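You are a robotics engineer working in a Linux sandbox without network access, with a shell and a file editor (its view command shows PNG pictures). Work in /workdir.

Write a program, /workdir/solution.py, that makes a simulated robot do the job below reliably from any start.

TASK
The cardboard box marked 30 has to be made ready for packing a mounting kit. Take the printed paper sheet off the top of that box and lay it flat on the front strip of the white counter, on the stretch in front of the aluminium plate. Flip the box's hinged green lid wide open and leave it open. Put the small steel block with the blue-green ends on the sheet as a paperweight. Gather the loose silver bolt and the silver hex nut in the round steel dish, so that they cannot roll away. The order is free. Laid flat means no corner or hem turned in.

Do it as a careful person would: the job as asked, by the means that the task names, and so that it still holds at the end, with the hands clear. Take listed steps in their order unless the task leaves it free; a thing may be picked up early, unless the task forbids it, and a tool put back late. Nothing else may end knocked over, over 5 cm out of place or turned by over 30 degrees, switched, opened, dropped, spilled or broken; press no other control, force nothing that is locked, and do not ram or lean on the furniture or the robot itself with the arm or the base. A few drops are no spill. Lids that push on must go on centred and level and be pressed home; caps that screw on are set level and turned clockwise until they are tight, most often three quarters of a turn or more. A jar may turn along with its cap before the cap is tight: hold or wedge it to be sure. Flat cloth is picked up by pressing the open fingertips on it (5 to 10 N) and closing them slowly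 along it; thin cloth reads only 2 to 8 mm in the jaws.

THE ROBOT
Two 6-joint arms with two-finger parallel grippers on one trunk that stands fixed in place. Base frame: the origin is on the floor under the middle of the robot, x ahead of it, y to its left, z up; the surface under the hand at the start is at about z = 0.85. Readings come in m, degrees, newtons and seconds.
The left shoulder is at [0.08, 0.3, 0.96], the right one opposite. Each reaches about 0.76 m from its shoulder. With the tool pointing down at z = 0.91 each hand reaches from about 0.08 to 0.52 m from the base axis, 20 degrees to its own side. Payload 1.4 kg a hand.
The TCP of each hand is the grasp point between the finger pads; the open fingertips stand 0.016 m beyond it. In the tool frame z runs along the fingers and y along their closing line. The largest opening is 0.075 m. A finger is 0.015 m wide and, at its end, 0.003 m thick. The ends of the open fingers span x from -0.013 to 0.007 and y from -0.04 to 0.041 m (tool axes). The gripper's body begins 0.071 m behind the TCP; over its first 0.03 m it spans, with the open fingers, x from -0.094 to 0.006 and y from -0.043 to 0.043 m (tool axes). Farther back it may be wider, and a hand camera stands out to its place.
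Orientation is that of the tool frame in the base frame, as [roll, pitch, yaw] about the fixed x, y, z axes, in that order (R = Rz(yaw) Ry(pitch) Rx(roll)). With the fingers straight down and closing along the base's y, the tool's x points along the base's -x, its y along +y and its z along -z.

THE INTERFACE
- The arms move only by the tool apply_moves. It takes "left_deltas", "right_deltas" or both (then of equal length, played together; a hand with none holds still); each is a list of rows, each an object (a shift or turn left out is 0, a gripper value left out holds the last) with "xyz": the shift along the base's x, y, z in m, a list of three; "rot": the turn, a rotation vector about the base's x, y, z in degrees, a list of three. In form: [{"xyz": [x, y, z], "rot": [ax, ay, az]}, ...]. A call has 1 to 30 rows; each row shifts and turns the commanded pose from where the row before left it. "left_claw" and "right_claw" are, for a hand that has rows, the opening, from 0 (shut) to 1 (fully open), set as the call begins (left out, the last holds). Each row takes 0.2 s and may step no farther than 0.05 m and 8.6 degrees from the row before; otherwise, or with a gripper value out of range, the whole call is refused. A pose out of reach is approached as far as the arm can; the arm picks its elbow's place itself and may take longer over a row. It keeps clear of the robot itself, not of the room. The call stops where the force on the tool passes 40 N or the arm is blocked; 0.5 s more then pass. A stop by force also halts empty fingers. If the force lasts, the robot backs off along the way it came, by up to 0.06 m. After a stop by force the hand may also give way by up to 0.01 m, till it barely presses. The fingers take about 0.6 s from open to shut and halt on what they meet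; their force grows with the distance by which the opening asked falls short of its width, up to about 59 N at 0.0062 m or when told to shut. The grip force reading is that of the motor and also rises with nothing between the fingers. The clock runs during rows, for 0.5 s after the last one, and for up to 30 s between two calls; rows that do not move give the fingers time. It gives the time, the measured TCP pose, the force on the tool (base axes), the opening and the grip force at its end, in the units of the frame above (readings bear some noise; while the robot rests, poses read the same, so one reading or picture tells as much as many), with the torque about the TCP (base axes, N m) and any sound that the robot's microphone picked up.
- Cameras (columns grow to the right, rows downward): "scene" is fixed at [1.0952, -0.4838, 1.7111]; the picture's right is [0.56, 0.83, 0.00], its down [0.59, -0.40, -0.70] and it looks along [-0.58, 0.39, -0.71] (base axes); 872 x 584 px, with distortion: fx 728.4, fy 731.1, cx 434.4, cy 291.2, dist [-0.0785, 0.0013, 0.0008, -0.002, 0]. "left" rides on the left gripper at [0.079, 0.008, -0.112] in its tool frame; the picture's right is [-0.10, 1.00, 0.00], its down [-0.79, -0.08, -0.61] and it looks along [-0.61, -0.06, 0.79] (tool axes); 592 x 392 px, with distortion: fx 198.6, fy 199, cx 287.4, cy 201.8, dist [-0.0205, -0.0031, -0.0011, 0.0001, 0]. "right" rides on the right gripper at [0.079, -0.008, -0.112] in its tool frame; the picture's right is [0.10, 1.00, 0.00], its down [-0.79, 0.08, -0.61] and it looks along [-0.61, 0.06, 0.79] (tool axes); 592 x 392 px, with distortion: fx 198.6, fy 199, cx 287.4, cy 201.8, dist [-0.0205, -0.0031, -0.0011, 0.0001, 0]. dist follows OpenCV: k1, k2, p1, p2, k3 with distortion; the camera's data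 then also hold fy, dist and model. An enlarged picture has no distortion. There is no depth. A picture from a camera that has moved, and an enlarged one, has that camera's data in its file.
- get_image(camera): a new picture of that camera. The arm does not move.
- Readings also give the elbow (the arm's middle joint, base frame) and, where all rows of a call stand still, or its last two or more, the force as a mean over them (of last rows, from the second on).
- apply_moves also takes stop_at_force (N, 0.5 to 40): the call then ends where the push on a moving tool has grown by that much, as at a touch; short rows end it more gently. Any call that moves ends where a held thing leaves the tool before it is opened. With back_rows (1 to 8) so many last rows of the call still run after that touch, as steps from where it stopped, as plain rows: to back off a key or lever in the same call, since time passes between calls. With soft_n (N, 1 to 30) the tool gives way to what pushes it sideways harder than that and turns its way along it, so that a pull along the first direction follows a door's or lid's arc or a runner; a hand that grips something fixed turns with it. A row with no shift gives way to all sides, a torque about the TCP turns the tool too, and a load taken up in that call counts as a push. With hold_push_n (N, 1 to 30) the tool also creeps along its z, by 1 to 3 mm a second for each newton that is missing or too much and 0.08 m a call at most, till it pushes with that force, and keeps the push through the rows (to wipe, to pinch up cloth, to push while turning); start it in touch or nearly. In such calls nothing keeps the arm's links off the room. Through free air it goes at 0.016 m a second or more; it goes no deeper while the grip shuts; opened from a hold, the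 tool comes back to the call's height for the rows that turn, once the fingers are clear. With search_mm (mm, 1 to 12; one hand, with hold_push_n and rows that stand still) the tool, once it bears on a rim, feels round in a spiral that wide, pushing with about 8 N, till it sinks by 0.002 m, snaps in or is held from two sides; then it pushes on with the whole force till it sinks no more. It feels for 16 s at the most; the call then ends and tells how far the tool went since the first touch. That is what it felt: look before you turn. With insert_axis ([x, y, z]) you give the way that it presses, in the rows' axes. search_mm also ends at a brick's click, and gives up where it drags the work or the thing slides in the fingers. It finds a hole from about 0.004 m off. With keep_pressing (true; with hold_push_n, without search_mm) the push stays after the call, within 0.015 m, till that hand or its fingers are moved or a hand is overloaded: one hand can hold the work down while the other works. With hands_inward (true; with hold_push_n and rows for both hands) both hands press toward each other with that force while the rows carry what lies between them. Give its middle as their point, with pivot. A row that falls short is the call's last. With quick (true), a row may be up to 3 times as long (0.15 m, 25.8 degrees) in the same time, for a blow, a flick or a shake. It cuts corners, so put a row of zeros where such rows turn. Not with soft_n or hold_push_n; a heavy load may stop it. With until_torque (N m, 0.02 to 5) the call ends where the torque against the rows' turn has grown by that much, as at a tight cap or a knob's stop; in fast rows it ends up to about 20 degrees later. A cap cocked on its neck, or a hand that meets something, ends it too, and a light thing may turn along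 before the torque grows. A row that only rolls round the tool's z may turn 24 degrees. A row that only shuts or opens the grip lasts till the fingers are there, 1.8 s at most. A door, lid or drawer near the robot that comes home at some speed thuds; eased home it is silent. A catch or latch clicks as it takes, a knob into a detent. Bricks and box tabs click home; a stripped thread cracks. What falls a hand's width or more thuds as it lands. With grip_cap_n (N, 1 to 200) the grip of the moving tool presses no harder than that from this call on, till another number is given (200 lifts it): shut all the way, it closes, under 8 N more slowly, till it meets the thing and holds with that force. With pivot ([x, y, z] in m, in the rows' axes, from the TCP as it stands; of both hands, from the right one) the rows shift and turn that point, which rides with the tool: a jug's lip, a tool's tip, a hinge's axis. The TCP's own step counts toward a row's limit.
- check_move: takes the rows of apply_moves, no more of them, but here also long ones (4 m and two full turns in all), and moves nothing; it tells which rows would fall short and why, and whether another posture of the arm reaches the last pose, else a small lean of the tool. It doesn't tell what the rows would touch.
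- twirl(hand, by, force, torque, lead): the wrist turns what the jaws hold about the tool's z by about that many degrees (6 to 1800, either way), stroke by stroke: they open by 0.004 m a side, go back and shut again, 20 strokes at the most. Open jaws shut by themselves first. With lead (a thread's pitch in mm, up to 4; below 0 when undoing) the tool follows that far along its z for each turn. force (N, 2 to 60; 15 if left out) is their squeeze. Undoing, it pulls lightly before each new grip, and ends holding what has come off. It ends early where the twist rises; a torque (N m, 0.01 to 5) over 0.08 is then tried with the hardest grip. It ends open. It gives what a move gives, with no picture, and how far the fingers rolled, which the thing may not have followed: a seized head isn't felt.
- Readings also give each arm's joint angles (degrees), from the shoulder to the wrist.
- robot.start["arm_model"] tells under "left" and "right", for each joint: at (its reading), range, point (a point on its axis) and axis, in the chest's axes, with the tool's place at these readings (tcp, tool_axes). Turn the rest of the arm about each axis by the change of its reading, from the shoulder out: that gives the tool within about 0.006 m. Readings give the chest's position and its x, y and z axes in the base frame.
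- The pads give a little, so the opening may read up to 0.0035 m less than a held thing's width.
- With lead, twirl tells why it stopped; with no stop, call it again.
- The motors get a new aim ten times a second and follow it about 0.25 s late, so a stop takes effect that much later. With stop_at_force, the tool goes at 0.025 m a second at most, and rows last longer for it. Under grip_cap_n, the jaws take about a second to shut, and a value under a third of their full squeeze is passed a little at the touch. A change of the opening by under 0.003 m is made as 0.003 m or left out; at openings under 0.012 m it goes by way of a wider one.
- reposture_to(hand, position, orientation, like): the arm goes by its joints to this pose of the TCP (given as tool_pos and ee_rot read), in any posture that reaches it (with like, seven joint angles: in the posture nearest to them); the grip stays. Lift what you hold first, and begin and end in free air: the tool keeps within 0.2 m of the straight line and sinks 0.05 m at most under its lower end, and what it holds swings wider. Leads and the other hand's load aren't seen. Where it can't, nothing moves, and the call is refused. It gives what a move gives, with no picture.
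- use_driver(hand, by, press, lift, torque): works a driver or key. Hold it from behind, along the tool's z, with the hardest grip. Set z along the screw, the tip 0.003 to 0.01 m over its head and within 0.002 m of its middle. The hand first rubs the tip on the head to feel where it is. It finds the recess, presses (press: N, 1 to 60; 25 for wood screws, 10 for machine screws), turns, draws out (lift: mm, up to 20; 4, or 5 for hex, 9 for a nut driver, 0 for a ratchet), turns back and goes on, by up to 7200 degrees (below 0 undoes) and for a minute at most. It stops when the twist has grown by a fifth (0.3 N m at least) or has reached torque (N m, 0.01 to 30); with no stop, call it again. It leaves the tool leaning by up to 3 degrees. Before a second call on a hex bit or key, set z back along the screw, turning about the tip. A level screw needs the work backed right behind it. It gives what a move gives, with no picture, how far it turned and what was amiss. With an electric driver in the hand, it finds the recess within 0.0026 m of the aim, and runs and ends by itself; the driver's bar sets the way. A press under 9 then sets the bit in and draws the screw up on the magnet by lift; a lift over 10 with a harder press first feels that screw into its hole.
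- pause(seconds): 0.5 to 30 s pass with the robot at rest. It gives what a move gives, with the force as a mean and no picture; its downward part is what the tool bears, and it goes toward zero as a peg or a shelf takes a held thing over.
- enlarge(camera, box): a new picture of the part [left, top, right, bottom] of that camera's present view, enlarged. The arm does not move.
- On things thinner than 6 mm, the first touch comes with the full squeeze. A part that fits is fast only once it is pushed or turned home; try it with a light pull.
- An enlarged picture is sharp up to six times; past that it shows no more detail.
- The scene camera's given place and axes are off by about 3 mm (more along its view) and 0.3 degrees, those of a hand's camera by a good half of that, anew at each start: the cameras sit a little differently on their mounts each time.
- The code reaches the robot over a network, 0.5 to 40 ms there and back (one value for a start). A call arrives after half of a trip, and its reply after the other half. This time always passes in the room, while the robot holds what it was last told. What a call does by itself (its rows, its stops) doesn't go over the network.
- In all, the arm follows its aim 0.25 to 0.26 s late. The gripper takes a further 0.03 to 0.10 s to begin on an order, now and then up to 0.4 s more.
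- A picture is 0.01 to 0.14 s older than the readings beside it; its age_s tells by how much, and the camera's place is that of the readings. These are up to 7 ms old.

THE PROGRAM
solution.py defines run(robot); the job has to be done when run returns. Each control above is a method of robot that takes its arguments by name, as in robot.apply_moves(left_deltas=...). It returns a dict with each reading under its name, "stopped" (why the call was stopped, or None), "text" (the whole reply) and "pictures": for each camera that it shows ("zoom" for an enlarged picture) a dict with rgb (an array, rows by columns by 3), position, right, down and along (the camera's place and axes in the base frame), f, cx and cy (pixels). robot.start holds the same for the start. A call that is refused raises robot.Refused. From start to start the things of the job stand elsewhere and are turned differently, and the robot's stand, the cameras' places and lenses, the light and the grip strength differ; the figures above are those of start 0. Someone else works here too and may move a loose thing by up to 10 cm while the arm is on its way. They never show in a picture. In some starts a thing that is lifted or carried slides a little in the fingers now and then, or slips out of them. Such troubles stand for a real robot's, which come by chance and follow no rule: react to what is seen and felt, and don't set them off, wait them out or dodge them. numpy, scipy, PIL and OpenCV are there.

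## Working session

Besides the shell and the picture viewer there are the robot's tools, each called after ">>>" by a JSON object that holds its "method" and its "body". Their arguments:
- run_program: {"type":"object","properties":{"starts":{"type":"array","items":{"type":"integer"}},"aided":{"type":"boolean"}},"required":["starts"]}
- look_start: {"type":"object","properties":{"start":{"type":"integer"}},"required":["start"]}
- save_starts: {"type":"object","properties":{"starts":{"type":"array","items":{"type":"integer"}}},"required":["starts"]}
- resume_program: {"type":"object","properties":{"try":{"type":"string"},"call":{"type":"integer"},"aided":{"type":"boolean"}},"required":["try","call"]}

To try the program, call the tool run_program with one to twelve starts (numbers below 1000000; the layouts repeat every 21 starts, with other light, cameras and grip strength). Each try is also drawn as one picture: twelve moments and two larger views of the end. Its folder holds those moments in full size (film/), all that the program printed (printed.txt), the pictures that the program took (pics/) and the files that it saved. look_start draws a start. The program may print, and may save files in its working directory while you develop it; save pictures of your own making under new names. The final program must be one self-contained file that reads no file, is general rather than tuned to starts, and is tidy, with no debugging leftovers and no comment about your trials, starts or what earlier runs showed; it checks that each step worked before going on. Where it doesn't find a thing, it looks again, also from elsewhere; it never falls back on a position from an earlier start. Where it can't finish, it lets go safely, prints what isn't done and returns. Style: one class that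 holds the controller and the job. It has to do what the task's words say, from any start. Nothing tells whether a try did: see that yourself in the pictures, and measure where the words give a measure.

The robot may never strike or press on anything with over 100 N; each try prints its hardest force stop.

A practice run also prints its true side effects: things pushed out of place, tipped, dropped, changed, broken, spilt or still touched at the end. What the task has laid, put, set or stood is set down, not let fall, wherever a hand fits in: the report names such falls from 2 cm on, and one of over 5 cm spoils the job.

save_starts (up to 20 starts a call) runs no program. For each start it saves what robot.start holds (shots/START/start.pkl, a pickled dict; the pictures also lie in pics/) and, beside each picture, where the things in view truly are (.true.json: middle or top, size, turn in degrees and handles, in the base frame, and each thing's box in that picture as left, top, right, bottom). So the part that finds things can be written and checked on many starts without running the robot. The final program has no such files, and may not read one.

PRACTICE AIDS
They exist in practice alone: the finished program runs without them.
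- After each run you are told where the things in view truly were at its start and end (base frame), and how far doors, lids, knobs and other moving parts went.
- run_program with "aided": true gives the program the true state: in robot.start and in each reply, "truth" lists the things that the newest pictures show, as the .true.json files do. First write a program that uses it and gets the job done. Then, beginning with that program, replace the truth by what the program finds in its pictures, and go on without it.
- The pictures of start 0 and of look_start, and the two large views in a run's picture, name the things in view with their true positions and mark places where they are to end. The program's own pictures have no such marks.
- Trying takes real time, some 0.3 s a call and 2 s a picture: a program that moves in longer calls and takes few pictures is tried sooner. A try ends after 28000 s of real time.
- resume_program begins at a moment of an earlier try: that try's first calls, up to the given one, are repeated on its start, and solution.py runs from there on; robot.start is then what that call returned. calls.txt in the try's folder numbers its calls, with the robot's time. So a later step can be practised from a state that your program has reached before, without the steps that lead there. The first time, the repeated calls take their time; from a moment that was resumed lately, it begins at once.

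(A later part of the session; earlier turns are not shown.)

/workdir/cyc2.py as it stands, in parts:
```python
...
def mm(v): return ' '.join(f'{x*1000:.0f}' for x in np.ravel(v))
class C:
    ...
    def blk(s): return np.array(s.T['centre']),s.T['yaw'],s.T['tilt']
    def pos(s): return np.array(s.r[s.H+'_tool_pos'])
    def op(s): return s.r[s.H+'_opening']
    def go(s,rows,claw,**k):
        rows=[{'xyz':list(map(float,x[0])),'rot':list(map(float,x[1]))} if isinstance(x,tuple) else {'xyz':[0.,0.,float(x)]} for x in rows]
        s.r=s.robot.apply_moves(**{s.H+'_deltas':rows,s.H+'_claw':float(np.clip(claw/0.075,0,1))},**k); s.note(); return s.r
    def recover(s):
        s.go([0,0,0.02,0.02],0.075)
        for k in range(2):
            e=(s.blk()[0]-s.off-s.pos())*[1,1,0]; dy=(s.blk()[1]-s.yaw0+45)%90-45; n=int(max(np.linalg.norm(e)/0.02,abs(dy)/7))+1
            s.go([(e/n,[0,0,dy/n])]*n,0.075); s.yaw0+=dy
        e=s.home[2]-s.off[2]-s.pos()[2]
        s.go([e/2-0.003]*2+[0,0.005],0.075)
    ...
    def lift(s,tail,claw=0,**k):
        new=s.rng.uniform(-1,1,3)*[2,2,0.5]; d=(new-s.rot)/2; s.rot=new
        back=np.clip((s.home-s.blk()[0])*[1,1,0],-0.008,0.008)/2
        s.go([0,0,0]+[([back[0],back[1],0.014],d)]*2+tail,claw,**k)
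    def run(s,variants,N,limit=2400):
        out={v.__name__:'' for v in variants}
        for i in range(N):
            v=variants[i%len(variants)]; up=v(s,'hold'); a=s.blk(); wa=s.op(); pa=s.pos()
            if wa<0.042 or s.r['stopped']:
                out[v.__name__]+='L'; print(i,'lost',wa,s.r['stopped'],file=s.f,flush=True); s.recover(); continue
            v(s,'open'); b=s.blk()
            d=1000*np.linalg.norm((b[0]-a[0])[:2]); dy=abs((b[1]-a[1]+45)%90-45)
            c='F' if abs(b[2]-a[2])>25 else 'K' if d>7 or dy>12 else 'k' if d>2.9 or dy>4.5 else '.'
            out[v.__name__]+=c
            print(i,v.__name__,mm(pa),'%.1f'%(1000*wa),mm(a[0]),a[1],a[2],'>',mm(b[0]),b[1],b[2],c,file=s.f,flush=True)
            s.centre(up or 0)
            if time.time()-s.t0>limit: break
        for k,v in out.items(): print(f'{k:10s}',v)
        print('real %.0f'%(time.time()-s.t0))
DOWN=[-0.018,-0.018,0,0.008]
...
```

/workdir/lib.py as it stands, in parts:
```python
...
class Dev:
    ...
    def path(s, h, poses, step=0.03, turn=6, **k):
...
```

>>> {"method": "resume_program", "body": {"try": "066_start144", "call": 199, "aided": true}}

```text
start 144: the program ran to its end; ended at 485 s after 154 calls; force stops 0; side effects: none; picture: runs/068_start144/film.png
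truly, at the start (base frame, m): printed paper sheet middle [0.695, 0.095, 0.918], its own corners [[0.641, 0.178, 0.918], [0.642, 0.013, 0.92], [0.749, 0.013, 0.918], [0.748, 0.178, 0.919]], 100% lying open; counter front strip top [0.455, 0.12, 0.85], turned -90.0 degrees; white cardboard box lid middle [0.691, 0.095, 0.916], turned to -0.0 degrees (shut 0.0, open 165.0); small sample block middle [0.404, 0.212, 0.859], turned -23.0 degrees; bolt middle [0.576, -0.224, 0.859], turned -163.0 degrees; parts dish top [0.425, -0.202, 0.864], turned 119.0 degrees; nut middle [0.511, -0.035, 0.854], turned -155.0 degrees; steel parts dish middle [0.425, -0.202, 0.871], turned 119.0 degrees; dark laptop down key middle [0.72, 0.306, 0.868], slid to -0.0 (shut 0.0, open 0.002); dark laptop up key middle [0.72, 0.324, 0.868], slid to -0.0 (shut 0.0, open 0.002); dark laptop right key middle [0.721, 0.288, 0.868], slid to -0.0 (shut 0.0, open 0.002); dark laptop left key middle [0.719, 0.342, 0.868], slid to -0.0 (shut 0.0, open 0.002); dark laptop ctrl key middle [0.718, 0.36, 0.868], slid to -0.0 (shut 0.0, open 0.002); dark laptop alt key middle [0.718, 0.377, 0.868], slid to -0.0 (shut 0.0, open 0.002); dark laptop shift key middle [0.738, 0.322, 0.868], slid to -0.0 (shut 0.0, open 0.002); dark laptop end key middle [0.74, 0.289, 0.868], slid to -0.0 (shut 0.0, open 0.002)
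truly, at the end (base frame, m): printed paper sheet middle [0.473, 0.065, 0.85], its own corners [[0.419, 0.147, 0.85], [0.419, -0.018, 0.852], [0.526, -0.018, 0.85], [0.526, 0.147, 0.851]], 100% lying open; counter front strip top [0.455, 0.12, 0.85], turned -90.0 degrees; white cardboard box lid middle [0.821, 0.098, 0.935], turned to 165.0 degrees (shut 0.0, open 165.0); small sample block middle [0.401, 0.205, 0.859], turned -22.0 degrees; bolt middle [0.413, -0.191, 0.873], turned -155.0 degrees; parts dish top [0.425, -0.202, 0.864], turned 119.0 degrees; nut middle [0.437, -0.216, 0.868], turned 151.0 degrees; steel parts dish middle [0.425, -0.202, 0.871], turned 119.0 degrees; white cardboard box middle [0.709, 0.094, 0.886], turned -88.0 degrees; large guide block middle [0.709, 0.094, 0.876], turned -86.0 degrees; dark laptop right key middle [0.721, 0.288, 0.868], slid to -0.0 (shut 0.0, open 0.002); dark laptop down key middle [0.72, 0.306, 0.868], slid to -0.0 (shut 0.0, open 0.002); dark laptop up key middle [0.72, 0.324, 0.868], slid to -0.0 (shut 0.0, open 0.002); dark laptop left key middle [0.719, 0.342, 0.868], slid to -0.0 (shut 0.0, open 0.002); dark laptop end key middle [0.74, 0.289, 0.868], slid to -0.0 (shut 0.0, open 0.002); dark laptop ctrl key middle [0.718, 0.36, 0.868], slid to -0.0 (shut 0.0, open 0.002)
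truly, parts that move: white cardboard box lid turns from 0 (shut) to 165 (open) degrees: -0 at the start, -0 to 165 on the way, 165 at the end; dark laptop down key slides from 0 (shut) to 2 (open) mm: -0 at the start, -0 to -0 on the way, -0 at the end; dark laptop up key slides from 0 (shut) to 2 (open) mm: -0 at the start, -0 to -0 on the way, -0 at the end; dark laptop right key slides from 0 (shut) to 2 (open) mm: -0 at the start, -0 to -0 on the way, -0 at the end; dark laptop left key slides from 0 (shut) to 2 (open) mm: -0 at the start, -0 to -0 on the way, -0 at the end; dark laptop ctrl key slides from 0 (shut) to 2 (open) mm: -0 at the start, -0 to -0 on the way, -0 at the end; dark laptop alt key slides from 0 (shut) to 2 (open) mm: -0 at the start, -0 to -0 on the way, -0 at the end; dark laptop shift key slides from 0 (shut) to 2 (open) mm: -0 at the start, -0 to -0 on the way, -0 at the end
quick      ................................................
nolift     ........................
real 368
```

```bash
cd /workdir
cat >> cyc2.py <<'EOF'
def foot(s): return s.T['foot_top_z'][0]
def low(s,p):
    """never pressed: lift clear, release from a few mm"""
    if p=='hold':
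        new=s.rng.uniform(-1,1,3)*[1.5,1.5,0.5]; d=(new-s.rot); s.rot=new
        back=np.clip((s.home-s.blk()[0])*[1,1,0],-0.006,0.006)
        s.go([0,0,0,([back[0],back[1],0.012],[0,0,0]),([0,0,0],d)],0); up=0.012
        while s.blk()[0][2]<0.8625 and up<0.03 and s.op()>0.04: s.go([0.003],0); up+=0.003
    else:
        z=s.pos()[2]-(s.blk()[0][2]-0.860)
        s.go([0],s.op()+0.016); s.goal=z
def settle(s):
    for k in range(6):
        e=s.zg-s.pos()[2]
        if e>-0.0015: break
        s.go([max(-0.008,e-0.002)],s.op())
def touchlift(s,p):
    if p=='hold':
        s.lift([-0.018,-0.018,0,0.016]); up=0
        while s.blk()[0][2]<0.8625 and up<0.02 and s.op()>0.04: s.go([0.003],0); up+=0.003
    else: s.go([0],s.op()+0.016)
class D(C):
    def centre(s,up=0):
        super().centre(0); settle(s)
EOF
cat > solution.py <<'EOF'
import sys; sys.path.insert(0,'/workdir')
from cyc2 import *
def run(robot):
    c=D(robot); c.zg=c.pos()[2]-(c.blk()[0][2]-0.860); c.home[2]=0.860; print(c.pos(),c.blk())
    while c.blk()[0][2]>0.8645: c.go([-0.002],0)
    c.go([0],0.062); print(c.blk()); c.centre()
    c.run([low],60); c.run([touchlift],40)
EOF
```

```text
(no output)
```

>>> {"method": "resume_program", "body": {"try": "066_start144", "call": 204, "aided": true}}

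```text
start 144: the program ran to its end; ended at 869 s after 545 calls; force stops 1, the hardest at 40 N; side effects: sample small tipped; picture: runs/069_start144/film.png
truly, at the start (base frame, m): printed paper sheet middle [0.695, 0.095, 0.918], its own corners [[0.641, 0.178, 0.918], [0.642, 0.013, 0.92], [0.749, 0.013, 0.918], [0.748, 0.178, 0.919]], 100% lying open; counter front strip top [0.455, 0.12, 0.85], turned -90.0 degrees; white cardboard box lid middle [0.691, 0.095, 0.916], turned to -0.0 degrees (shut 0.0, open 165.0); small sample block middle [0.404, 0.212, 0.859], turned -23.0 degrees; bolt middle [0.576, -0.224, 0.859], turned -163.0 degrees; parts dish top [0.425, -0.202, 0.864], turned 119.0 degrees; nut middle [0.511, -0.035, 0.854], turned -155.0 degrees; steel parts dish middle [0.425, -0.202, 0.871], turned 119.0 degrees; dark laptop down key middle [0.72, 0.306, 0.868], slid to -0.0 (shut 0.0, open 0.002); dark laptop up key middle [0.72, 0.324, 0.868], slid to -0.0 (shut 0.0, open 0.002); dark laptop right key middle [0.721, 0.288, 0.868], slid to -0.0 (shut 0.0, open 0.002); dark laptop left key middle [0.719, 0.342, 0.868], slid to -0.0 (shut 0.0, open 0.002); dark laptop ctrl key middle [0.718, 0.36, 0.868], slid to -0.0 (shut 0.0, open 0.002); dark laptop alt key middle [0.718, 0.377, 0.868], slid to -0.0 (shut 0.0, open 0.002); dark laptop shift key middle [0.738, 0.322, 0.868], slid to -0.0 (shut 0.0, open 0.002); dark laptop end key middle [0.74, 0.289, 0.868], slid to -0.0 (shut 0.0, open 0.002)
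truly, at the end (base frame, m): 
truly, parts that move: white cardboard box lid turns from 0 (shut) to 165 (open) degrees: -0 at the start, -0 to 165 on the way, 165 at the end; dark laptop down key slides from 0 (shut) to 2 (open) mm: -0 at the start, -0 to -0 on the way, -0 at the end; dark laptop up key slides from 0 (shut) to 2 (open) mm: -0 at the start, -0 to -0 on the way, -0 at the end; dark laptop right key slides from 0 (shut) to 2 (open) mm: -0 at the start, -0 to -0 on the way, -0 at the end; dark laptop left key slides from 0 (shut) to 2 (open) mm: -0 at the start, -0 to -0 on the way, -0 at the end; dark laptop ctrl key slides from 0 (shut) to 2 (open) mm: -0 at the start, -0 to -0 on the way, -0 at the end; dark laptop alt key slides from 0 (shut) to 2 (open) mm: -0 at the start, -0 to -0 on the way, -0 at the end; dark laptop shift key slides from 0 (shut) to 2 (open) mm: -0 at the start, -0 to -0 on the way, -0 at the end
[0.4667 0.0642 0.885 ] (array([0.467, 0.066, 0.87 ]), -36.0, 1)
(array([0.467, 0.064, 0.86 ]), -27.0, 180)
low        LLLF.K.........F.FK..L..kk.F....FK.F.k...k.....k.k..........
real 739
touchlift  ....k..............LkF.F.KLF.LLLLLLLLLLL
real 1335
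```

```bash
cd /workdir; cat runs/069_start144/cyc.txt | cut -c1-90 | head -92
```

```text
0 lost 0.0 stopped in row 5 (left hand): the held thing left the tool; the commanded pose 
1 lost 0.0305 None
2 lost 0.0305 None
3 low 463 67 880 45.7 464 69 865 -44.0 178 > 473 75 868 -59.0 52 F
4 low 464 71 880 46.2 466 74 864 -60.0 2 > 465 75 860 -60.0 0 .
5 low 464 66 879 46.2 465 71 863 -60.0 2 > 462 81 860 -74.0 0 K
6 low 464 74 888 46.2 466 76 875 -74.0 1 > 467 76 860 -74.0 0 .
7 low 467 69 877 46.2 468 75 864 -74.0 2 > 467 75 860 -74.0 0 .
8 low 466 67 892 46.2 468 71 879 -74.0 1 > 468 71 860 -74.0 0 .
9 low 464 66 876 46.2 466 72 863 -74.0 1 > 468 71 860 -70.0 0 .
10 low 466 63 886 47.0 467 70 871 -70.0 0 > 467 70 860 -70.0 0 .
11 low 466 65 887 46.5 466 70 873 -72.0 1 > 466 70 860 -71.0 0 .
12 low 465 64 882 46.5 464 69 865 -72.0 2 > 464 69 860 -72.0 0 .
13 low 468 64 889 46.5 468 67 873 -73.0 0 > 468 67 860 -73.0 0 .
14 low 466 64 877 46.5 466 71 866 -73.0 2 > 466 72 860 -73.0 0 .
15 low 468 63 891 46.2 468 70 876 -73.0 0 > 470 59 860 38.0 180 F
16 low 463 64 879 49.5 465 62 864 38.0 179 > 464 62 860 38.0 180 .
17 low 466 66 883 49.5 464 73 866 39.0 178 > 465 76 860 -116.0 0 F
18 low 465 71 886 49.5 468 71 872 -116.0 1 > 480 66 860 -123.0 0 K
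19 low 474 66 882 49.5 475 69 869 -124.0 3 > 474 70 860 -123.0 0 .
20 low 468 64 879 49.5 467 70 864 -123.0 1 > 467 70 860 -123.0 0 .
21 lost 0.0 stopped in row 5 (left hand): the held thing left the tool; the commanded pose
22 low 464 66 888 49.5 467 65 872 -124.0 1 > 467 65 860 -124.0 0 .
23 low 466 65 879 49.5 465 70 865 -123.0 3 > 465 71 860 -124.0 0 .
24 low 467 64 890 49.5 468 68 877 -124.0 0 > 471 68 860 -117.0 0 k
25 low 465 65 878 49.8 462 69 865 -122.0 2 > 457 65 860 -114.0 0 k
26 low 465 64 887 49.5 460 71 872 -124.0 2 > 458 72 860 -124.0 0 .
27 low 463 65 888 49.5 464 67 873 -124.0 1 > 455 70 875 -124.0 38 F
28 low 464 67 882 49.5 463 72 866 59.0 178 > 464 74 860 59.0 180 .
29 low 464 64 888 49.5 463 66 873 57.0 178 > 462 65 860 57.0 180 .
30 low 470 65 880 49.5 465 72 867 58.0 178 > 465 73 860 58.0 180 .
31 low 465 66 884 49.5 466 67 869 57.0 179 > 464 65 860 56.0 180 .
32 low 468 66 883 49.5 464 70 870 58.0 179 > 421 91 860 43.0 0 F
33 low 424 84 877 49.5 425 88 866 42.0 2 > 429 88 860 27.0 0 K
34 low 433 82 879 49.5 434 87 863 27.0 1 > 433 87 860 27.0 0 .
35 low 440 77 883 49.5 440 81 867 27.0 1 > 444 79 868 28.0 40 F
36 low 440 90 883 49.5 441 94 864 7.0 0 > 441 95 860 8.0 0 .
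37 low 445 84 881 49.5 445 90 866 9.0 3 > 442 89 860 9.0 0 k
38 low 450 82 887 49.5 452 86 873 9.0 1 > 451 86 860 9.0 0 .
39 low 453 75 876 49.5 454 80 864 8.0 2 > 452 80 860 8.0 0 .
40 low 458 74 890 49.5 460 77 877 8.0 0 > 460 77 860 8.0 0 .
41 low 462 68 877 49.5 463 75 863 8.0 1 > 460 76 860 9.0 0 k
42 low 468 66 886 49.5 469 72 871 9.0 1 > 469 72 860 9.0 0 .
43 low 465 66 887 49.5 467 73 871 8.0 0 > 466 73 860 8.0 0 .
44 low 466 65 886 49.5 468 72 873 9.0 2 > 467 73 860 9.0 0 .
45 low 467 66 886 49.5 468 71 871 9.0 1 > 468 71 860 9.0 0 .
46 low 467 65 886 49.5 469 71 868 8.0 0 > 469 71 860 8.0 0 .
47 low 464 64 880 49.5 466 71 865 8.0 3 > 466 64 860 12.0 0 k
48 low 467 63 893 49.5 468 62 878 8.0 1 > 468 62 860 8.0 0 .
49 low 465 64 878 49.5 467 67 864 8.0 2 > 462 71 860 -1.0 0 k
50 low 467 64 890 49.8 469 70 877 5.0 1 > 468 70 860 5.0 0 .
51 low 466 67 881 49.5 467 72 864 7.0 1 > 466 72 860 9.0 0 .
52 low 470 62 890 49.5 470 67 873 9.0 1 > 470 68 860 9.0 0 .
53 low 467 68 882 49.5 469 72 868 9.0 2 > 468 74 860 10.0 0 .
54 low 465 65 886 49.5 467 72 870 10.0 1 > 466 72 860 10.0 0 .
55 low 466 64 883 49.5 466 71 867 10.0 1 > 466 71 860 10.0 0 .
56 low 468 62 890 49.5 467 68 875 10.0 2 > 466 68 860 10.0 0 .
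57 low 465 66 882 49.5 467 70 867 9.0 1 > 467 70 860 9.0 0 .
58 low 465 63 883 49.5 467 69 868 9.0 0 > 467 69 860 9.0 0 .
59 low 468 63 897 49.5 469 67 880 8.0 0 > 469 67 860 8.0 0 .
0 touchlift 464 64 880 49.5 465 70 863 8.0 1 > 467 71 860 12.0 0 .
1 touchlift 469 63 875 49.8 470 72 864 10.0 1 > 469 73 860 12.0 0 .
2 touchlift 465 66 882 49.8 466 73 869 10.0 1 > 465 74 860 10.0 0 .
3 touchlift 464 62 880 49.5 464 68 865 10.0 2 > 463 68 860 10.0 0 .
4 touchlift 466 64 876 49.8 466 68 864 8.0 2 > 460 68 860 2.0 0 k
5 touchlift 468 62 885 49.8 470 68 871 5.0 1 > 471 68 860 5.0 0 .
6 touchlift 467 65 877 49.5 468 72 864 9.0 0 > 468 72 860 9.0 0 .
7 touchlift 466 66 884 49.5 468 72 868 8.0 2 > 466 72 860 8.0 0 .
8 touchlift 466 64 886 49.5 468 69 871 7.0 2 > 470 71 860 10.0 0 .
9 touchlift 463 66 877 49.5 464 69 863 9.0 1 > 465 68 860 9.0 0 .
10 touchlift 467 63 884 49.5 467 66 866 8.0 2 > 465 66 860 8.0 0 .
11 touchlift 463 66 879 49.8 465 70 866 8.0 3 > 466 71 860 8.0 0 .
12 touchlift 465 64 878 49.5 465 68 864 8.0 2 > 467 67 860 6.0 0 .
13 touchlift 468 64 880 49.5 469 73 865 9.0 2 > 469 74 860 9.0 0 .
14 touchlift 467 64 880 49.5 467 70 869 8.0 2 > 467 69 860 8.0 0 .
15 touchlift 463 67 879 49.5 465 72 864 7.0 2 > 465 72 860 8.0 0 .
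16 touchlift 466 63 877 49.5 467 68 864 7.0 1 > 467 68 860 7.0 0 .
17 touchlift 466 66 882 49.5 467 70 868 9.0 2 > 466 71 860 9.0 0 .
18 touchlift 467 66 885 49.5 468 70 871 9.0 2 > 468 71 860 9.0 0 .
19 lost 0.0418 None
20 touchlift 465 70 875 49.8 467 70 865 0.0 3 > 464 70 860 2.0 0 k
21 touchlift 466 65 881 49.5 468 67 866 1.0 2 > 473 81 868 -12.0 55 F
22 touchlift 467 74 872 49.5 470 78 868 -12.0 56 > 471 78 868 -12.0 55 .
23 touchlift 464 72 876 49.5 467 76 873 -13.0 54 > 458 61 860 -17.0 0 F
24 touchlift 458 64 880 49.5 460 64 866 -18.0 1 > 460 64 860 -18.0 0 .
25 touchlift 465 65 880 49.5 467 66 865 -17.0 2 > 474 81 860 -29.0 0 K
26 lost 0.0 stopped in row 8 (left hand): the held thing left the tool; the commanded pose
27 touchlift 464 64 875 49.8 470 68 864 -43.0 2 > 474 81 864 -9.0 171 F
28 touchlift 466 75 874 56.5 472 78 864 -5.0 176 > 472 78 860 -5.0 180 .
29 lost 0.0 None
30 lost 0.0 None
31 lost 0.0 None
```

```bash
cd /workdir
cat >> cyc2.py <<'EOF'
def trace(s,tag):
    b=s.blk(); print('   ',tag,'g%.1f'%s.r[s.H+'_finger_force'],'%.1f'%(1000*s.op()),mm(b[0]),b[1],b[2],file=s.f,flush=True)
def ramp(s,p):
    if p=='hold': s.lift(DOWN,grip_cap_n=200)
    else:
        for c in (8,3,1): s.go([0,0],0,grip_cap_n=c); trace(s,c)
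        s.go([0],s.op()+0.016,grip_cap_n=200)
def quick2(s,p):
    if p=='hold': s.lift(DOWN,grip_cap_n=200)
    else: s.go([0],s.op()+0.016)
def run(s,variants,N,limit=2400):
    pass
EOF
sed -i '/^def run(s,variants,N,limit=2400):$/,$d' cyc2.py
python3 - <<'EOF'
s=open('/workdir/cyc2.py').read()
s=s.replace("            if time.time()-s.t0>limit: break\n","            if time.time()-s.t0>limit: break\n")
s=s.replace("s.recover(); continue","s.recover(); lost+=1\n                if lost>3: break\n                continue\n            lost=0")
s=s.replace("        for i in range(N):\n            v=variants","        lost=0\n        for i in range(N):\n            v=variants")
open('/workdir/cyc2.py','w').write(s)
EOF
cat > solution.py <<'EOF'
import sys; sys.path.insert(0,'/workdir')
from cyc2 import *
def run(robot): C(robot,seed=2).run([ramp],60,1300)
EOF
python3 -c "import cyc2"
```

```text
(no output)
```

>>> {"method": "resume_program", "body": {"try": "066_start144", "call": 211, "aided": true}}

```text
start 144: the program ran to its end; ended at 748 s after 394 calls; force stops 0; side effects: sample small tipped; picture: runs/070_start144/film.png
truly, at the start (base frame, m): printed paper sheet middle [0.695, 0.095, 0.918], its own corners [[0.641, 0.178, 0.918], [0.642, 0.013, 0.92], [0.749, 0.013, 0.918], [0.748, 0.178, 0.919]], 100% lying open; counter front strip top [0.455, 0.12, 0.85], turned -90.0 degrees; white cardboard box lid middle [0.691, 0.095, 0.916], turned to -0.0 degrees (shut 0.0, open 165.0); small sample block middle [0.404, 0.212, 0.859], turned -23.0 degrees; bolt middle [0.576, -0.224, 0.859], turned -163.0 degrees; parts dish top [0.425, -0.202, 0.864], turned 119.0 degrees; nut middle [0.511, -0.035, 0.854], turned -155.0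 degrees; steel parts dish middle [0.425, -0.202, 0.871], turned 119.0 degrees; dark laptop down key middle [0.72, 0.306, 0.868], slid to -0.0 (shut 0.0, open 0.002); dark laptop up key middle [0.72, 0.324, 0.868], slid to -0.0 (shut 0.0, open 0.002); dark laptop right key middle [0.721, 0.288, 0.868], slid to -0.0 (shut 0.0, open 0.002); dark laptop left key middle [0.719, 0.342, 0.868], slid to -0.0 (shut 0.0, open 0.002); dark laptop ctrl key middle [0.718, 0.36, 0.868], slid to -0.0 (shut 0.0, open 0.002); dark laptop alt key middle [0.718, 0.377, 0.868], slid to -0.0 (shut 0.0, open 0.002); dark laptop shift key middle [0.738, 0.322, 0.868], slid to -0.0 (shut 0.0, open 0.002); dark laptop end key middle [0.74, 0.289, 0.868], slid to -0.0 (shut 0.0, open 0.002)
truly, at the end (base frame, m): printed paper sheet middle [0.505, 0.047, 0.85], its own corners [[0.426, 0.106, 0.85], [0.484, -0.049, 0.852], [0.584, -0.011, 0.85], [0.526, 0.144, 0.851]], 100% lying open; counter front strip top [0.455, 0.12, 0.85], turned -90.0 degrees; white cardboard box lid middle [0.821, 0.098, 0.935], turned to 165.0 degrees (shut 0.0, open 165.0); small sample block middle [0.473, 0.06, 0.875], turned -8.0 degrees; bolt middle [0.413, -0.191, 0.873], turned -155.0 degrees; parts dish top [0.425, -0.202, 0.864], turned 119.0 degrees; nut middle [0.437, -0.216, 0.868], turned 151.0 degrees; white cardboard box middle [0.709, 0.094, 0.886], turned -88.0 degrees; large guide block middle [0.709, 0.094, 0.876], turned -86.0 degrees; steel parts dish middle [0.425, -0.202, 0.871], turned 119.0 degrees; dark laptop right key middle [0.721, 0.288, 0.868], slid to -0.0 (shut 0.0, open 0.002); dark laptop down key middle [0.72, 0.306, 0.868], slid to -0.0 (shut 0.0, open 0.002); dark laptop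 end key middle [0.74, 0.289, 0.868], slid to -0.0 (shut 0.0, open 0.002); suction tool middle [0.72, -0.142, 1.026], turned 87.0 degrees; dark laptop up key middle [0.72, 0.324, 0.868], slid to -0.0 (shut 0.0, open 0.002); dark laptop pgdn key middle [0.758, 0.289, 0.868], slid to -0.0 (shut 0.0, open 0.002)
truly, parts that move: white cardboard box lid turns from 0 (shut) to 165 (open) degrees: -0 at the start, -0 to 165 on the way, 165 at the end; dark laptop down key slides from 0 (shut) to 2 (open) mm: -0 at the start, -0 to -0 on the way, -0 at the end; dark laptop up key slides from 0 (shut) to 2 (open) mm: -0 at the start, -0 to -0 on the way, -0 at the end; dark laptop right key slides from 0 (shut) to 2 (open) mm: -0 at the start, -0 to -0 on the way, -0 at the end; dark laptop left key slides from 0 (shut) to 2 (open) mm: -0 at the start, -0 to -0 on the way, -0 at the end; dark laptop ctrl key slides from 0 (shut) to 2 (open) mm: -0 at the start, -0 to -0 on the way, -0 at the end; dark laptop alt key slides from 0 (shut) to 2 (open) mm: -0 at the start, -0 to -0 on the way, -0 at the end; dark laptop shift key slides from 0 (shut) to 2 (open) mm: -0 at the start, -0 to -0 on the way, -0 at the end
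ramp       ....LLK..kFk.kk...k...k..k.kKkkK..kk.K.....FKK.kkKKKKKKKKKKK
real 1230
```

```bash
cd /workdir; head -130 runs/070_start144/cyc.txt | tr -s ' ' | awk '/^ /{printf "%s", $0" |"; next}{print " ## "$0}' | cut -c1-200
```

```text
 8 g10.3 46.5 473 61 860 -36.0 1 | 3 g5.5 46.7 473 61 860 -36.0 1 | 1 g5.0 46.7 473 61 860 -36.0 1 | ## 0 ramp 472 58 875 46.2 473 61 860 -36.0 1 > 473 61 860 -36.0 0 .
 8 g10.4 46.5 474 59 860 -36.0 1 | 3 g5.6 46.7 474 59 860 -36.0 1 | 1 g5.3 46.7 474 59 860 -36.0 1 | ## 1 ramp 474 57 875 46.2 474 59 860 -36.0 1 > 474 59 860 -36.0 0 .
 8 g10.8 46.7 472 64 860 -37.0 1 | 3 g5.8 46.7 471 64 860 -37.0 1 | 1 g4.7 46.7 471 64 860 -37.0 1 | ## 2 ramp 470 61 875 46.2 472 64 860 -36.0 1 > 471 64 860 -37.0 0 .
 8 g10.5 46.5 473 64 860 -37.0 2 | 3 g4.7 46.7 473 64 860 -37.0 2 | 1 g5.3 46.7 473 64 860 -37.0 2 | ## 3 ramp 473 60 875 46.2 475 64 860 -37.0 2 > 473 64 860 -36.0 0 .
 ## 4 lost 0.0 stopped in row 7 (left hand): the held thing left the tool; the commanded pose is now the measured one
 ## 5 lost 0.0182 stopped in row 9 (left hand): the held thing left the tool; the commanded pose is now the measured one
 8 g12.3 46.7 479 64 860 -37.0 2 | 3 g5.1 46.7 479 64 860 -37.0 1 | 1 g4.2 46.7 479 64 860 -37.0 1 | ## 6 ramp 477 61 872 46.2 479 64 860 -37.0 3 > 475 58 860 -37.0 0 K
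 8 g12.3 46.7 474 57 860 -37.0 2 | 3 g5.6 46.7 474 57 860 -37.0 2 | 1 g4.9 46.7 474 57 860 -37.0 2 | ## 7 ramp 474 54 871 46.2 474 57 860 -37.0 2 > 474 57 860 -37.0 0 .
 8 g11.8 46.7 473 61 860 -37.0 1 | 3 g5.0 46.7 473 61 860 -37.0 1 | 1 g5.4 46.7 473 61 860 -37.0 1 | ## 8 ramp 472 60 871 46.2 473 61 860 -37.0 1 > 474 62 860 -37.0 0 .
 8 g10.4 46.7 472 67 860 -37.0 3 | 3 g5.9 46.7 472 67 860 -37.0 2 | 1 g4.6 46.7 473 67 860 -37.0 2 | ## 9 ramp 470 65 872 46.2 472 68 860 -37.0 2 > 469 62 860 -36.0 0 k
 8 g11.0 47.0 473 57 861 -38.0 5 | 3 g5.8 47.0 473 57 861 -38.0 5 | 1 g4.9 47.0 473 57 861 -37.0 4 | ## 10 ramp 473 56 872 46.5 473 57 861 -38.0 5 > 474 58 860 -38.0 180 F
 8 g10.4 46.5 474 63 860 -37.0 178 | 3 g5.4 46.7 474 63 860 -37.0 178 | 1 g4.8 46.7 473 64 860 -37.0 179 | ## 11 ramp 472 61 872 46.0 474 63 860 -37.0 178 > 469 59 860 -36.0 180 k
 8 g10.6 46.5 469 60 860 -37.0 179 | 3 g5.6 46.5 469 60 860 -37.0 179 | 1 g5.3 46.7 469 60 860 -37.0 179 | ## 12 ramp 467 60 871 46.0 469 61 860 -37.0 179 > 469 60 860 -37.0 180 .
 8 g11.3 46.5 472 60 860 -37.0 179 | 3 g5.9 46.5 472 60 860 -37.0 179 | 1 g4.9 46.7 472 60 860 -37.0 179 | ## 13 ramp 471 59 870 46.0 472 60 860 -37.0 179 > 470 63 860 -40.0 180 k
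 8 g12.3 46.5 478 62 860 -38.0 179 | 3 g5.2 46.7 476 63 860 -37.0 179 | 1 g4.7 46.7 476 63 860 -37.0 179 | ## 14 ramp 478 57 871 46.2 478 62 860 -38.0 179 > 473 59 860 -37.0 180 k
 8 g10.5 46.5 468 60 860 -38.0 178 | 3 g6.1 46.7 469 60 860 -38.0 178 | 1 g4.9 46.7 469 60 860 -38.0 179 | ## 15 ramp 469 57 871 46.0 468 60 860 -38.0 178 > 468 60 860 -38.0 180 .
 8 g11.3 46.5 470 60 860 -37.0 179 | 3 g5.7 46.5 471 60 860 -37.0 179 | 1 g4.9 46.7 471 60 860 -37.0 179 | ## 16 ramp 471 58 871 46.0 470 60 860 -37.0 179 > 471 60 860 -37.0 180 .
 8 g11.3 46.5 471 60 860 -37.0 178 | 3 g5.9 46.5 471 60 860 -37.0 178 | 1 g5.3 46.7 470 61 860 -37.0 178 | ## 17 ramp 472 57 871 46.0 471 60 860 -37.0 178 > 470 61 860 -37.0 180 .
 8 g11.0 46.5 469 61 860 -37.0 180 | 3 g5.9 46.5 469 61 860 -37.0 180 | 1 g4.7 46.7 469 61 860 -37.0 180 | ## 18 ramp 470 58 870 46.0 469 61 860 -37.0 180 > 473 66 860 -37.0 180 k
 8 g11.3 46.5 471 65 860 -37.0 178 | 3 g5.5 46.5 471 65 860 -37.0 178 | 1 g5.1 46.7 471 65 860 -37.0 179 | ## 19 ramp 471 60 871 46.0 471 65 860 -37.0 178 > 471 65 860 -37.0 180 .
 8 g10.7 46.5 473 61 860 -37.0 180 | 3 g5.8 46.5 473 61 860 -37.0 179 | 1 g4.7 46.7 473 61 860 -37.0 179 | ## 20 ramp 473 58 871 46.0 473 61 860 -37.0 179 > 473 61 860 -37.0 180 .
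 8 g11.4 46.5 473 61 860 -36.0 179 | 3 g5.5 46.5 473 61 860 -36.0 180 | 1 g4.8 46.7 473 61 860 -36.0 180 | ## 21 ramp 474 58 871 46.0 473 61 860 -36.0 179 > 473 61 860 -36.0 180 .
 8 g11.5 46.5 475 60 860 -37.0 180 | 3 g5.9 46.5 475 60 860 -37.0 180 | 1 g5.2 46.7 475 59 860 -37.0 179 | ## 22 ramp 476 57 871 46.0 475 60 860 -37.0 180 > 479 64 860 -37.0 180 k
 8 g11.3 46.5 471 65 860 -36.0 179 | 3 g5.8 46.5 471 65 860 -36.0 179 | 1 g5.2 46.7 471 65 860 -36.0 179 | ## 23 ramp 471 61 871 46.0 471 65 860 -36.0 179 > 471 66 860 -36.0 180 .
 8 g11.5 46.5 471 63 860 -37.0 179 | 3 g5.7 46.5 471 63 860 -37.0 179 | 1 g5.3 46.7 472 63 860 -37.0 179 | ## 24 ramp 471 58 870 46.0 471 63 860 -37.0 179 > 471 65 860 -34.0 180 .
 8 g10.7 46.5 465 64 860 -38.0 179 | 3 g6.1 46.7 464 64 860 -38.0 179 | 1 g4.5 46.7 464 64 860 -38.0 180 | ## 25 ramp 469 58 871 46.0 465 64 860 -38.0 179 > 467 67 860 -37.0 180 k
 8 g11.4 46.5 470 64 860 -38.0 179 | 3 g5.4 46.5 470 64 860 -38.0 179 | 1 g4.9 46.7 470 65 860 -38.0 179 | ## 26 ramp 473 57 871 46.0 470 64 860 -38.0 179 > 470 65 860 -38.0 180 .
 8 g10.7 46.5 468 62 860 -38.0 179 | 3 g5.5 46.7 468 62 860 -38.0 179 | 1 g4.9 46.7 466 63 860 -38.0 179 | ## 27 ramp 472 57 871 46.0 468 62 860 -38.0 179 > 470 67 860 -37.0 180 k
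 8 g10.6 46.5 467 64 860 -36.0 179 | 3 g5.5 46.7 467 64 860 -36.0 179 | 1 g5.2 46.7 467 64 860 -36.0 179 | ## 28 ramp 470 60 871 46.0 467 64 860 -36.0 179 > 473 69 860 -37.0 180 K
 8 g10.1 46.5 469 62 861 -38.0 178 | 3 g6.1 46.7 469 62 861 -38.0 178 | 1 g5.0 46.7 469 62 860 -38.0 178 | ## 29 ramp 472 55 872 46.0 469 63 861 -39.0 177 > 471 64 860 -46.0 180 k
 8 g11.4 46.5 469 62 860 -38.0 179 | 3 g5.8 46.7 468 63 860 -38.0 179 | 1 g4.8 46.7 468 63 860 -38.0 179 | ## 30 ramp 472 56 871 46.0 469 62 860 -38.0 179 > 465 59 860 -38.0 180 k
 8 g11.9 46.5 466 65 861 -38.0 177 | 3 g5.7 46.7 467 64 861 -38.0 177 | 1 g5.1 46.7 468 64 861 -38.0 177 | ## 31 ramp 468 61 872 46.0 466 65 861 -38.0 177 > 465 74 860 -43.0 180 K
 8 g11.5 47.0 468 71 860 -41.0 179 | 3 g5.6 47.0 468 71 860 -40.0 179 | 1 g5.1 47.0 468 71 860 -40.0 179 | ## 32 ramp 474 60 871 46.2 468 71 860 -41.0 179 > 468 71 860 -40.0 180 .
 8 g11.3 46.5 469 65 860 -38.0 179 | 3 g5.8 46.7 469 65 860 -38.0 179 | 1 g5.4 46.7 469 65 860 -38.0 179 | ## 33 ramp 472 57 871 46.0 469 65 860 -38.0 179 > 469 65 860 -38.0 180 .
```

```bash
cd /workdir
cat >> cyc2.py <<'EOF'
def seat(s,p):
    if p=='hold': s.lift([-0.018,-0.018,0],grip_cap_n=200)
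    else:
        z=s.pos()[2]
        s.go([0,0]+[-0.005]*4+[0],0,grip_cap_n=3); trace(s,'p z%.1f'%(1000*s.pos()[2])); s.down=0.028
        d=max(0,0.028-(z-s.pos()[2])-0.006)
        s.go([d/2,d/2],0); trace(s,'r z%.1f'%(1000*s.pos()[2]))
        s.go([0],s.op()+0.012,grip_cap_n=200); print('    sheet',mm(s.S['centre']),file=s.f)
class E(C):
    def centre(s,up=0):
        s.go([0.008],s.op()); super().centre(0)
        for k in range(6):
            e=s.zg-s.pos()[2]
            if e<0.001: break
            s.go([min(0.006,e+0.001)],s.op())
        s.go([-0.004],s.op())
EOF
cat > solution.py <<'EOF'
import sys; sys.path.insert(0,'/workdir')
from cyc2 import *
def run(robot):
    c=E(robot,seed=3); c.zg=0.874; c.run([seat],70,1700)
EOF
python3 -c "import cyc2"
```

```text
(no output)
```

>>> {"method": "resume_program", "body": {"try": "066_start144", "call": 211, "aided": true}}

```text
start 144: the program ran to its end; ended at 683 s after 382 calls; force stops 0; side effects: sample small tipped; picture: runs/071_start144/film.png
truly, at the start (base frame, m): printed paper sheet middle [0.695, 0.095, 0.918], its own corners [[0.641, 0.178, 0.918], [0.642, 0.013, 0.92], [0.749, 0.013, 0.918], [0.748, 0.178, 0.919]], 100% lying open; counter front strip top [0.455, 0.12, 0.85], turned -90.0 degrees; white cardboard box lid middle [0.691, 0.095, 0.916], turned to -0.0 degrees (shut 0.0, open 165.0); small sample block middle [0.404, 0.212, 0.859], turned -23.0 degrees; bolt middle [0.576, -0.224, 0.859], turned -163.0 degrees; parts dish top [0.425, -0.202, 0.864], turned 119.0 degrees; nut middle [0.511, -0.035, 0.854], turned -155.0 degrees; steel parts dish middle [0.425, -0.202, 0.871], turned 119.0 degrees; dark laptop down key middle [0.72, 0.306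, 0.868], slid to -0.0 (shut 0.0, open 0.002); dark laptop up key middle [0.72, 0.324, 0.868], slid to -0.0 (shut 0.0, open 0.002); dark laptop right key middle [0.721, 0.288, 0.868], slid to -0.0 (shut 0.0, open 0.002); dark laptop left key middle [0.719, 0.342, 0.868], slid to -0.0 (shut 0.0, open 0.002); dark laptop ctrl key middle [0.718, 0.36, 0.868], slid to -0.0 (shut 0.0, open 0.002); dark laptop alt key middle [0.718, 0.377, 0.868], slid to -0.0 (shut 0.0, open 0.002); dark laptop shift key middle [0.738, 0.322, 0.868], slid to -0.0 (shut 0.0, open 0.002); dark laptop end key middle [0.74, 0.289, 0.868], slid to -0.0 (shut 0.0, open 0.002)
truly, at the end (base frame, m): printed paper sheet middle [0.488, -0.029, 0.85], its own corners [[0.408, 0.028, 0.85], [0.47, -0.125, 0.852], [0.569, -0.085, 0.85], [0.507, 0.068, 0.85]], 100% lying open; counter front strip top [0.455, 0.12, 0.85], turned -90.0 degrees; white cardboard box lid middle [0.821, 0.098, 0.935], turned to 165.0 degrees (shut 0.0, open 165.0); small sample block middle [0.473, 0.056, 0.86], turned -18.0 degrees; bolt middle [0.413, -0.191, 0.873], turned -155.0 degrees; parts dish top [0.425, -0.202, 0.864], turned 119.0 degrees; nut middle [0.437, -0.216, 0.868], turned 151.0 degrees; white cardboard box middle [0.709, 0.094, 0.886], turned -88.0 degrees; large guide block middle [0.709, 0.094, 0.876], turned -86.0 degrees; steel parts dish middle [0.425, -0.202, 0.871], turned 119.0 degrees; dark laptop right key middle [0.721, 0.288, 0.868], slid to -0.0 (shut 0.0, open 0.002); dark laptop down key middle [0.72, 0.306, 0.868], slid to -0.0 (shut 0.0, open 0.002); dark laptop end key middle [0.74, 0.289, 0.868], slid to -0.0 (shut 0.0, open 0.002); suction tool middle [0.72, -0.142, 1.026], turned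 87.0 degrees; dark laptop up key middle [0.72, 0.324, 0.868], slid to -0.0 (shut 0.0, open 0.002); dark laptop pgdn key middle [0.758, 0.289, 0.868], slid to -0.0 (shut 0.0, open 0.002)
truly, parts that move: white cardboard box lid turns from 0 (shut) to 165 (open) degrees: -0 at the start, -0 to 165 on the way, 165 at the end; dark laptop down key slides from 0 (shut) to 2 (open) mm: -0 at the start, -0 to -0 on the way, -0 at the end; dark laptop up key slides from 0 (shut) to 2 (open) mm: -0 at the start, -0 to -0 on the way, -0 at the end; dark laptop right key slides from 0 (shut) to 2 (open) mm: -0 at the start, -0 to -0 on the way, -0 at the end; dark laptop left key slides from 0 (shut) to 2 (open) mm: -0 at the start, -0 to -0 on the way, -0 at the end; dark laptop ctrl key slides from 0 (shut) to 2 (open) mm: -0 at the start, -0 to -0 on the way, -0 at the end; dark laptop alt key slides from 0 (shut) to 2 (open) mm: -0 at the start, -0 to -0 on the way, -0 at the end; dark laptop shift key slides from 0 (shut) to 2 (open) mm: -0 at the start, -0 to -0 on the way, -0 at the end
seat       k.kkkkkkkkkkk..k.kkk.kkkkkkKkk.kkkkk.Fkkkkkkk
real 1704
```

```bash
cd /workdir; cat runs/071_start144/cyc.txt | tr -s ' ' | awk '/^ /{printf "%s", $0" |"; next}{print " ## "$0}' | sed 's/\.0 / /g; s/ g[0-9.]* [0-9.]*//g; s/seat//' | cut -c1-200
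```

```text
 p z869.2 476 59 860 -37 1 | r z870.3 475 59 860 -37 1 | sheet 477 68 850 | ## 0  472 57 875 46.2 473 60 860 -36 2 > 477 61 860 -40 0 k
 p z869.4 476 57 861 -36 3 | r z870.2 476 57 861 -36 2 | sheet 472 61 850 | ## 1  471 57 873 46.2 476 58 860 -36 2 > 476 57 860 -36 0 .
 p z869.1 477 58 861 -37 1 | r z870 473 60 861 -37 1 | sheet 468 59 850 | ## 2  472 57 873 46.2 473 60 860 -38 1 > 470 56 860 -37 0 k
 p z869.4 474 56 860 -36 3 | r z870.2 473 58 860 -37 3 | sheet 473 64 850 | ## 3  473 55 873 46.5 473 56 860 -35 1 > 474 59 860 -42 0 k
 p z868.8 478 59 860 -36 0 | r z869.6 478 59 860 -36 0 | sheet 480 65 850 | ## 4  476 58 874 46.2 477 59 860 -38 0 > 480 62 860 -37 0 k
 p z869.6 475 63 860 -36 1 | r z870.6 475 63 860 -36 1 | sheet 477 61 850 | ## 5  472 61 872 46.2 475 64 860 -37 2 > 473 60 860 -35 0 k
 p z869 473 57 860 -37 0 | r z870.3 473 57 860 -37 0 | sheet 473 56 850 | ## 6  472 54 874 46.2 472 57 860 -36 1 > 470 53 860 -37 0 k
 p z869.1 474 55 860 -37 0 | r z870.6 473 55 860 -37 0 | sheet 470 53 850 | ## 7  473 54 872 46.2 474 55 860 -37 1 > 471 52 860 -36 0 k
 p z868.7 476 57 860 -36 1 | r z870 476 57 860 -36 1 | sheet 471 51 850 | ## 8  476 54 872 46.2 476 57 860 -36 0 > 474 54 860 -36 0 k
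 p z869.2 473 56 860 -38 1 | r z870.1 473 56 860 -38 1 | sheet 470 49 850 | ## 9  468 57 870 46.5 470 58 860 -38 1 > 471 53 860 -36 0 k
 p z869.1 477 56 860 -36 0 | r z870 476 56 860 -36 0 | sheet 471 43 850 | ## 10  473 57 872 46.5 474 57 860 -36 2 > 474 52 860 -34 0 k
 p z869.7 477 58 860 -36 1 | r z871 477 58 861 -36 1 | sheet 471 41 850 | ## 11  472 57 874 46.2 476 59 860 -36 1 > 475 56 860 -34 0 k
 p z869 475 56 860 -36 0 | r z870.1 474 56 860 -36 0 | sheet 473 46 850 | ## 12  474 54 871 46.2 473 56 860 -36 0 > 478 60 860 -36 0 k
 p z869 474 59 860 -36 2 | r z870.1 474 60 861 -36 2 | sheet 477 49 850 | ## 13  474 57 873 46.2 474 60 860 -37 1 > 476 62 860 -38 0 .
 p z868.4 475 62 860 -36 0 | r z869.6 475 62 860 -36 0 | sheet 477 48 850 | ## 14  472 60 872 46.2 475 62 860 -36 1 > 475 63 860 -36 0 .
 p z868.8 475 60 860 -37 1 | r z869.7 473 61 860 -37 0 | sheet 472 44 850 | ## 15  471 58 871 46.5 475 60 860 -38 0 > 470 57 860 -35 0 k
 p z869.1 474 58 860 -36 1 | r z870.2 474 58 860 -36 1 | sheet 472 39 850 | ## 16  470 56 873 46.5 472 58 860 -35 1 > 473 56 860 -35 0 .
 p z869.4 475 56 860 -36 2 | r z870.4 475 57 860 -36 2 | sheet 475 43 850 | ## 17  473 56 875 46.2 473 57 860 -35 3 > 478 60 860 -37 0 k
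 p z869.2 478 62 860 -36 1 | r z870.1 478 62 860 -36 1 | sheet 472 38 850 | ## 18  474 60 877 46.2 476 63 860 -37 3 > 475 58 860 -36 0 k
 p z868.8 474 57 861 -36 1 | r z869.6 473 58 861 -36 1 | sheet 474 40 850 | ## 19  469 58 872 46.2 472 57 860 -37 2 > 476 61 860 -38 0 k
 p z869 474 61 861 -37 2 | r z870 473 61 861 -37 1 | sheet 477 44 850 | ## 20  474 59 873 46.5 473 61 860 -38 1 > 475 63 860 -37 0 .
 p z868.2 475 61 860 -36 0 | r z869.6 475 61 860 -37 0 | sheet 478 41 850 | ## 21  472 59 870 46.5 475 61 860 -37 1 > 478 64 860 -37 0 k
 p z869.3 473 58 860 -36 2 | r z870.3 473 58 860 -36 2 | sheet 477 34 850 | ## 22  466 58 870 46.2 470 61 860 -36 2 > 471 55 860 -34 0 k
 p z868.8 476 56 860 -36 0 | r z869.9 476 57 860 -36 0 | sheet 473 32 850 | ## 23  474 56 871 46.5 476 56 860 -36 1 > 473 53 860 -35 0 k
 p z868.7 473 59 860 -37 0 | r z869.8 473 59 860 -37 0 | sheet 472 28 850 | ## 24  474 56 874 46.2 473 58 860 -36 0 > 470 54 860 -37 0 k
 p z868.7 473 58 860 -37 1 | r z869.9 473 58 860 -37 1 | sheet 472 23 850 | ## 25  471 57 872 46.5 470 60 860 -36 3 > 470 55 860 -37 0 k
 p z869.2 475 59 860 -36 1 | r z870.1 474 60 860 -36 1 | sheet 477 27 850 | ## 26  473 58 873 46.2 474 59 860 -36 2 > 476 63 860 -37 0 k
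 p z868.4 477 62 860 -36 1 | r z869.4 477 62 860 -36 0 | sheet 480 27 850 | ## 27  472 61 872 46.2 473 63 860 -36 2 > 480 66 860 -37 0 K
 p z868.9 474 61 860 -36 2 | r z870 474 61 860 -36 2 | sheet 481 20 850 | ## 28  470 58 874 46.2 474 61 860 -37 2 > 472 57 860 -35 0 k
 p z868.6 473 61 860 -37 1 | r z869.3 473 61 860 -37 0 | sheet 479 22 850 | ## 29  471 60 872 46.2 472 61 860 -37 1 > 475 63 860 -38 0 k
 p z868.8 476 60 864 -36 2 | r z869.8 476 60 864 -36 2 | sheet 475 16 850 | ## 30  471 59 874 46.2 475 61 860 -37 1 > 476 61 860 -37 0 .
 p z868.9 474 61 860 -36 1 | r z869.8 474 61 860 -36 1 | sheet 475 12 850 | ## 31  474 59 874 46.2 474 61 860 -36 0 > 471 58 860 -36 0 k
 p z869.2 473 58 860 -36 0 | r z870.1 473 59 860 -36 0 | sheet 475 8 850 | ## 32  469 57 873 46.5 471 59 860 -35 1 > 470 55 860 -36 0 k
 p z868.9 477 57 861 -36 2 | r z870 476 58 861 -36 1 | sheet 478 13 850 | ## 33  474 56 873 46.2 474 58 860 -36 1 > 478 60 860 -37 0 k
 p z869 477 61 860 -37 1 | r z870.2 477 61 860 -37 1 | sheet 475 6 850 | ## 34  475 57 871 46.5 477 61 860 -38 2 > 474 57 860 -36 0 k
 p z868.8 475 56 860 -37 0 | r z870.1 475 56 860 -37 0 | sheet 475 3 850 | ## 35  471 56 873 46.2 473 57 860 -36 1 > 472 53 860 -35 0 k
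 p z868.9 478 54 860 -36 0 | r z869.8 478 55 860 -36 0 | sheet 477 2 850 | ## 36  476 54 874 46.5 477 55 860 -34 0 > 476 53 860 -36 0 .
 p z869.3 474 55 860 -36 3 | r z870.1 474 56 861 -36 3 | sheet 474 -4 850 | ## 37  470 56 875 46.2 473 57 860 -36 1 > 471 56 860 -18 180 F
 p z868.8 472 56 860 -19 180 | r z869.9 472 56 860 -19 180 | sheet 474 -11 850 | ## 38  471 55 872 46 469 57 860 -18 179 > 471 52 860 -18 180 k
 p z869.2 473 57 860 -18 180 | r z870.3 473 57 860 -18 180 | sheet 474 -15 850 | ## 39  472 55 871 46 472 57 860 -18 180 > 471 52 860 -18 180 k
 p z869.1 472 61 860 -18 179 | r z870 471 61 860 -18 179 | sheet 473 -16 850 | ## 40  474 58 872 46 471 61 860 -18 180 > 470 57 860 -18 180 k
 p z868.1 471 58 860 -19 180 | r z869.5 471 58 860 -19 180 | sheet 476 -16 850 | ## 41  471 56 870 46 470 58 860 -19 179 > 471 54 860 -18 180 k
 p z868.7 473 58 860 -19 178 | r z869.8 473 58 860 -19 178 | sheet 478 -20 850 | ## 42  468 58 874 45.7 470 59 860 -19 180 > 471 54 860 -18 180 k
 p z868.6 476 58 860 -18 180 | r z869.7 476 58 860 -18 180 | sheet 483 -24 850 | ## 43  473 58 873 45.7 474 59 860 -18 179 > 475 54 860 -18 180 k
 p z868.9 474 58 861 -19 175 | r z870 474 58 862 -19 175 | sheet 485 -29 850 | ## 44  468 58 873 46 471 59 860 -19 179 > 473 56 860 -20 180 k
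```

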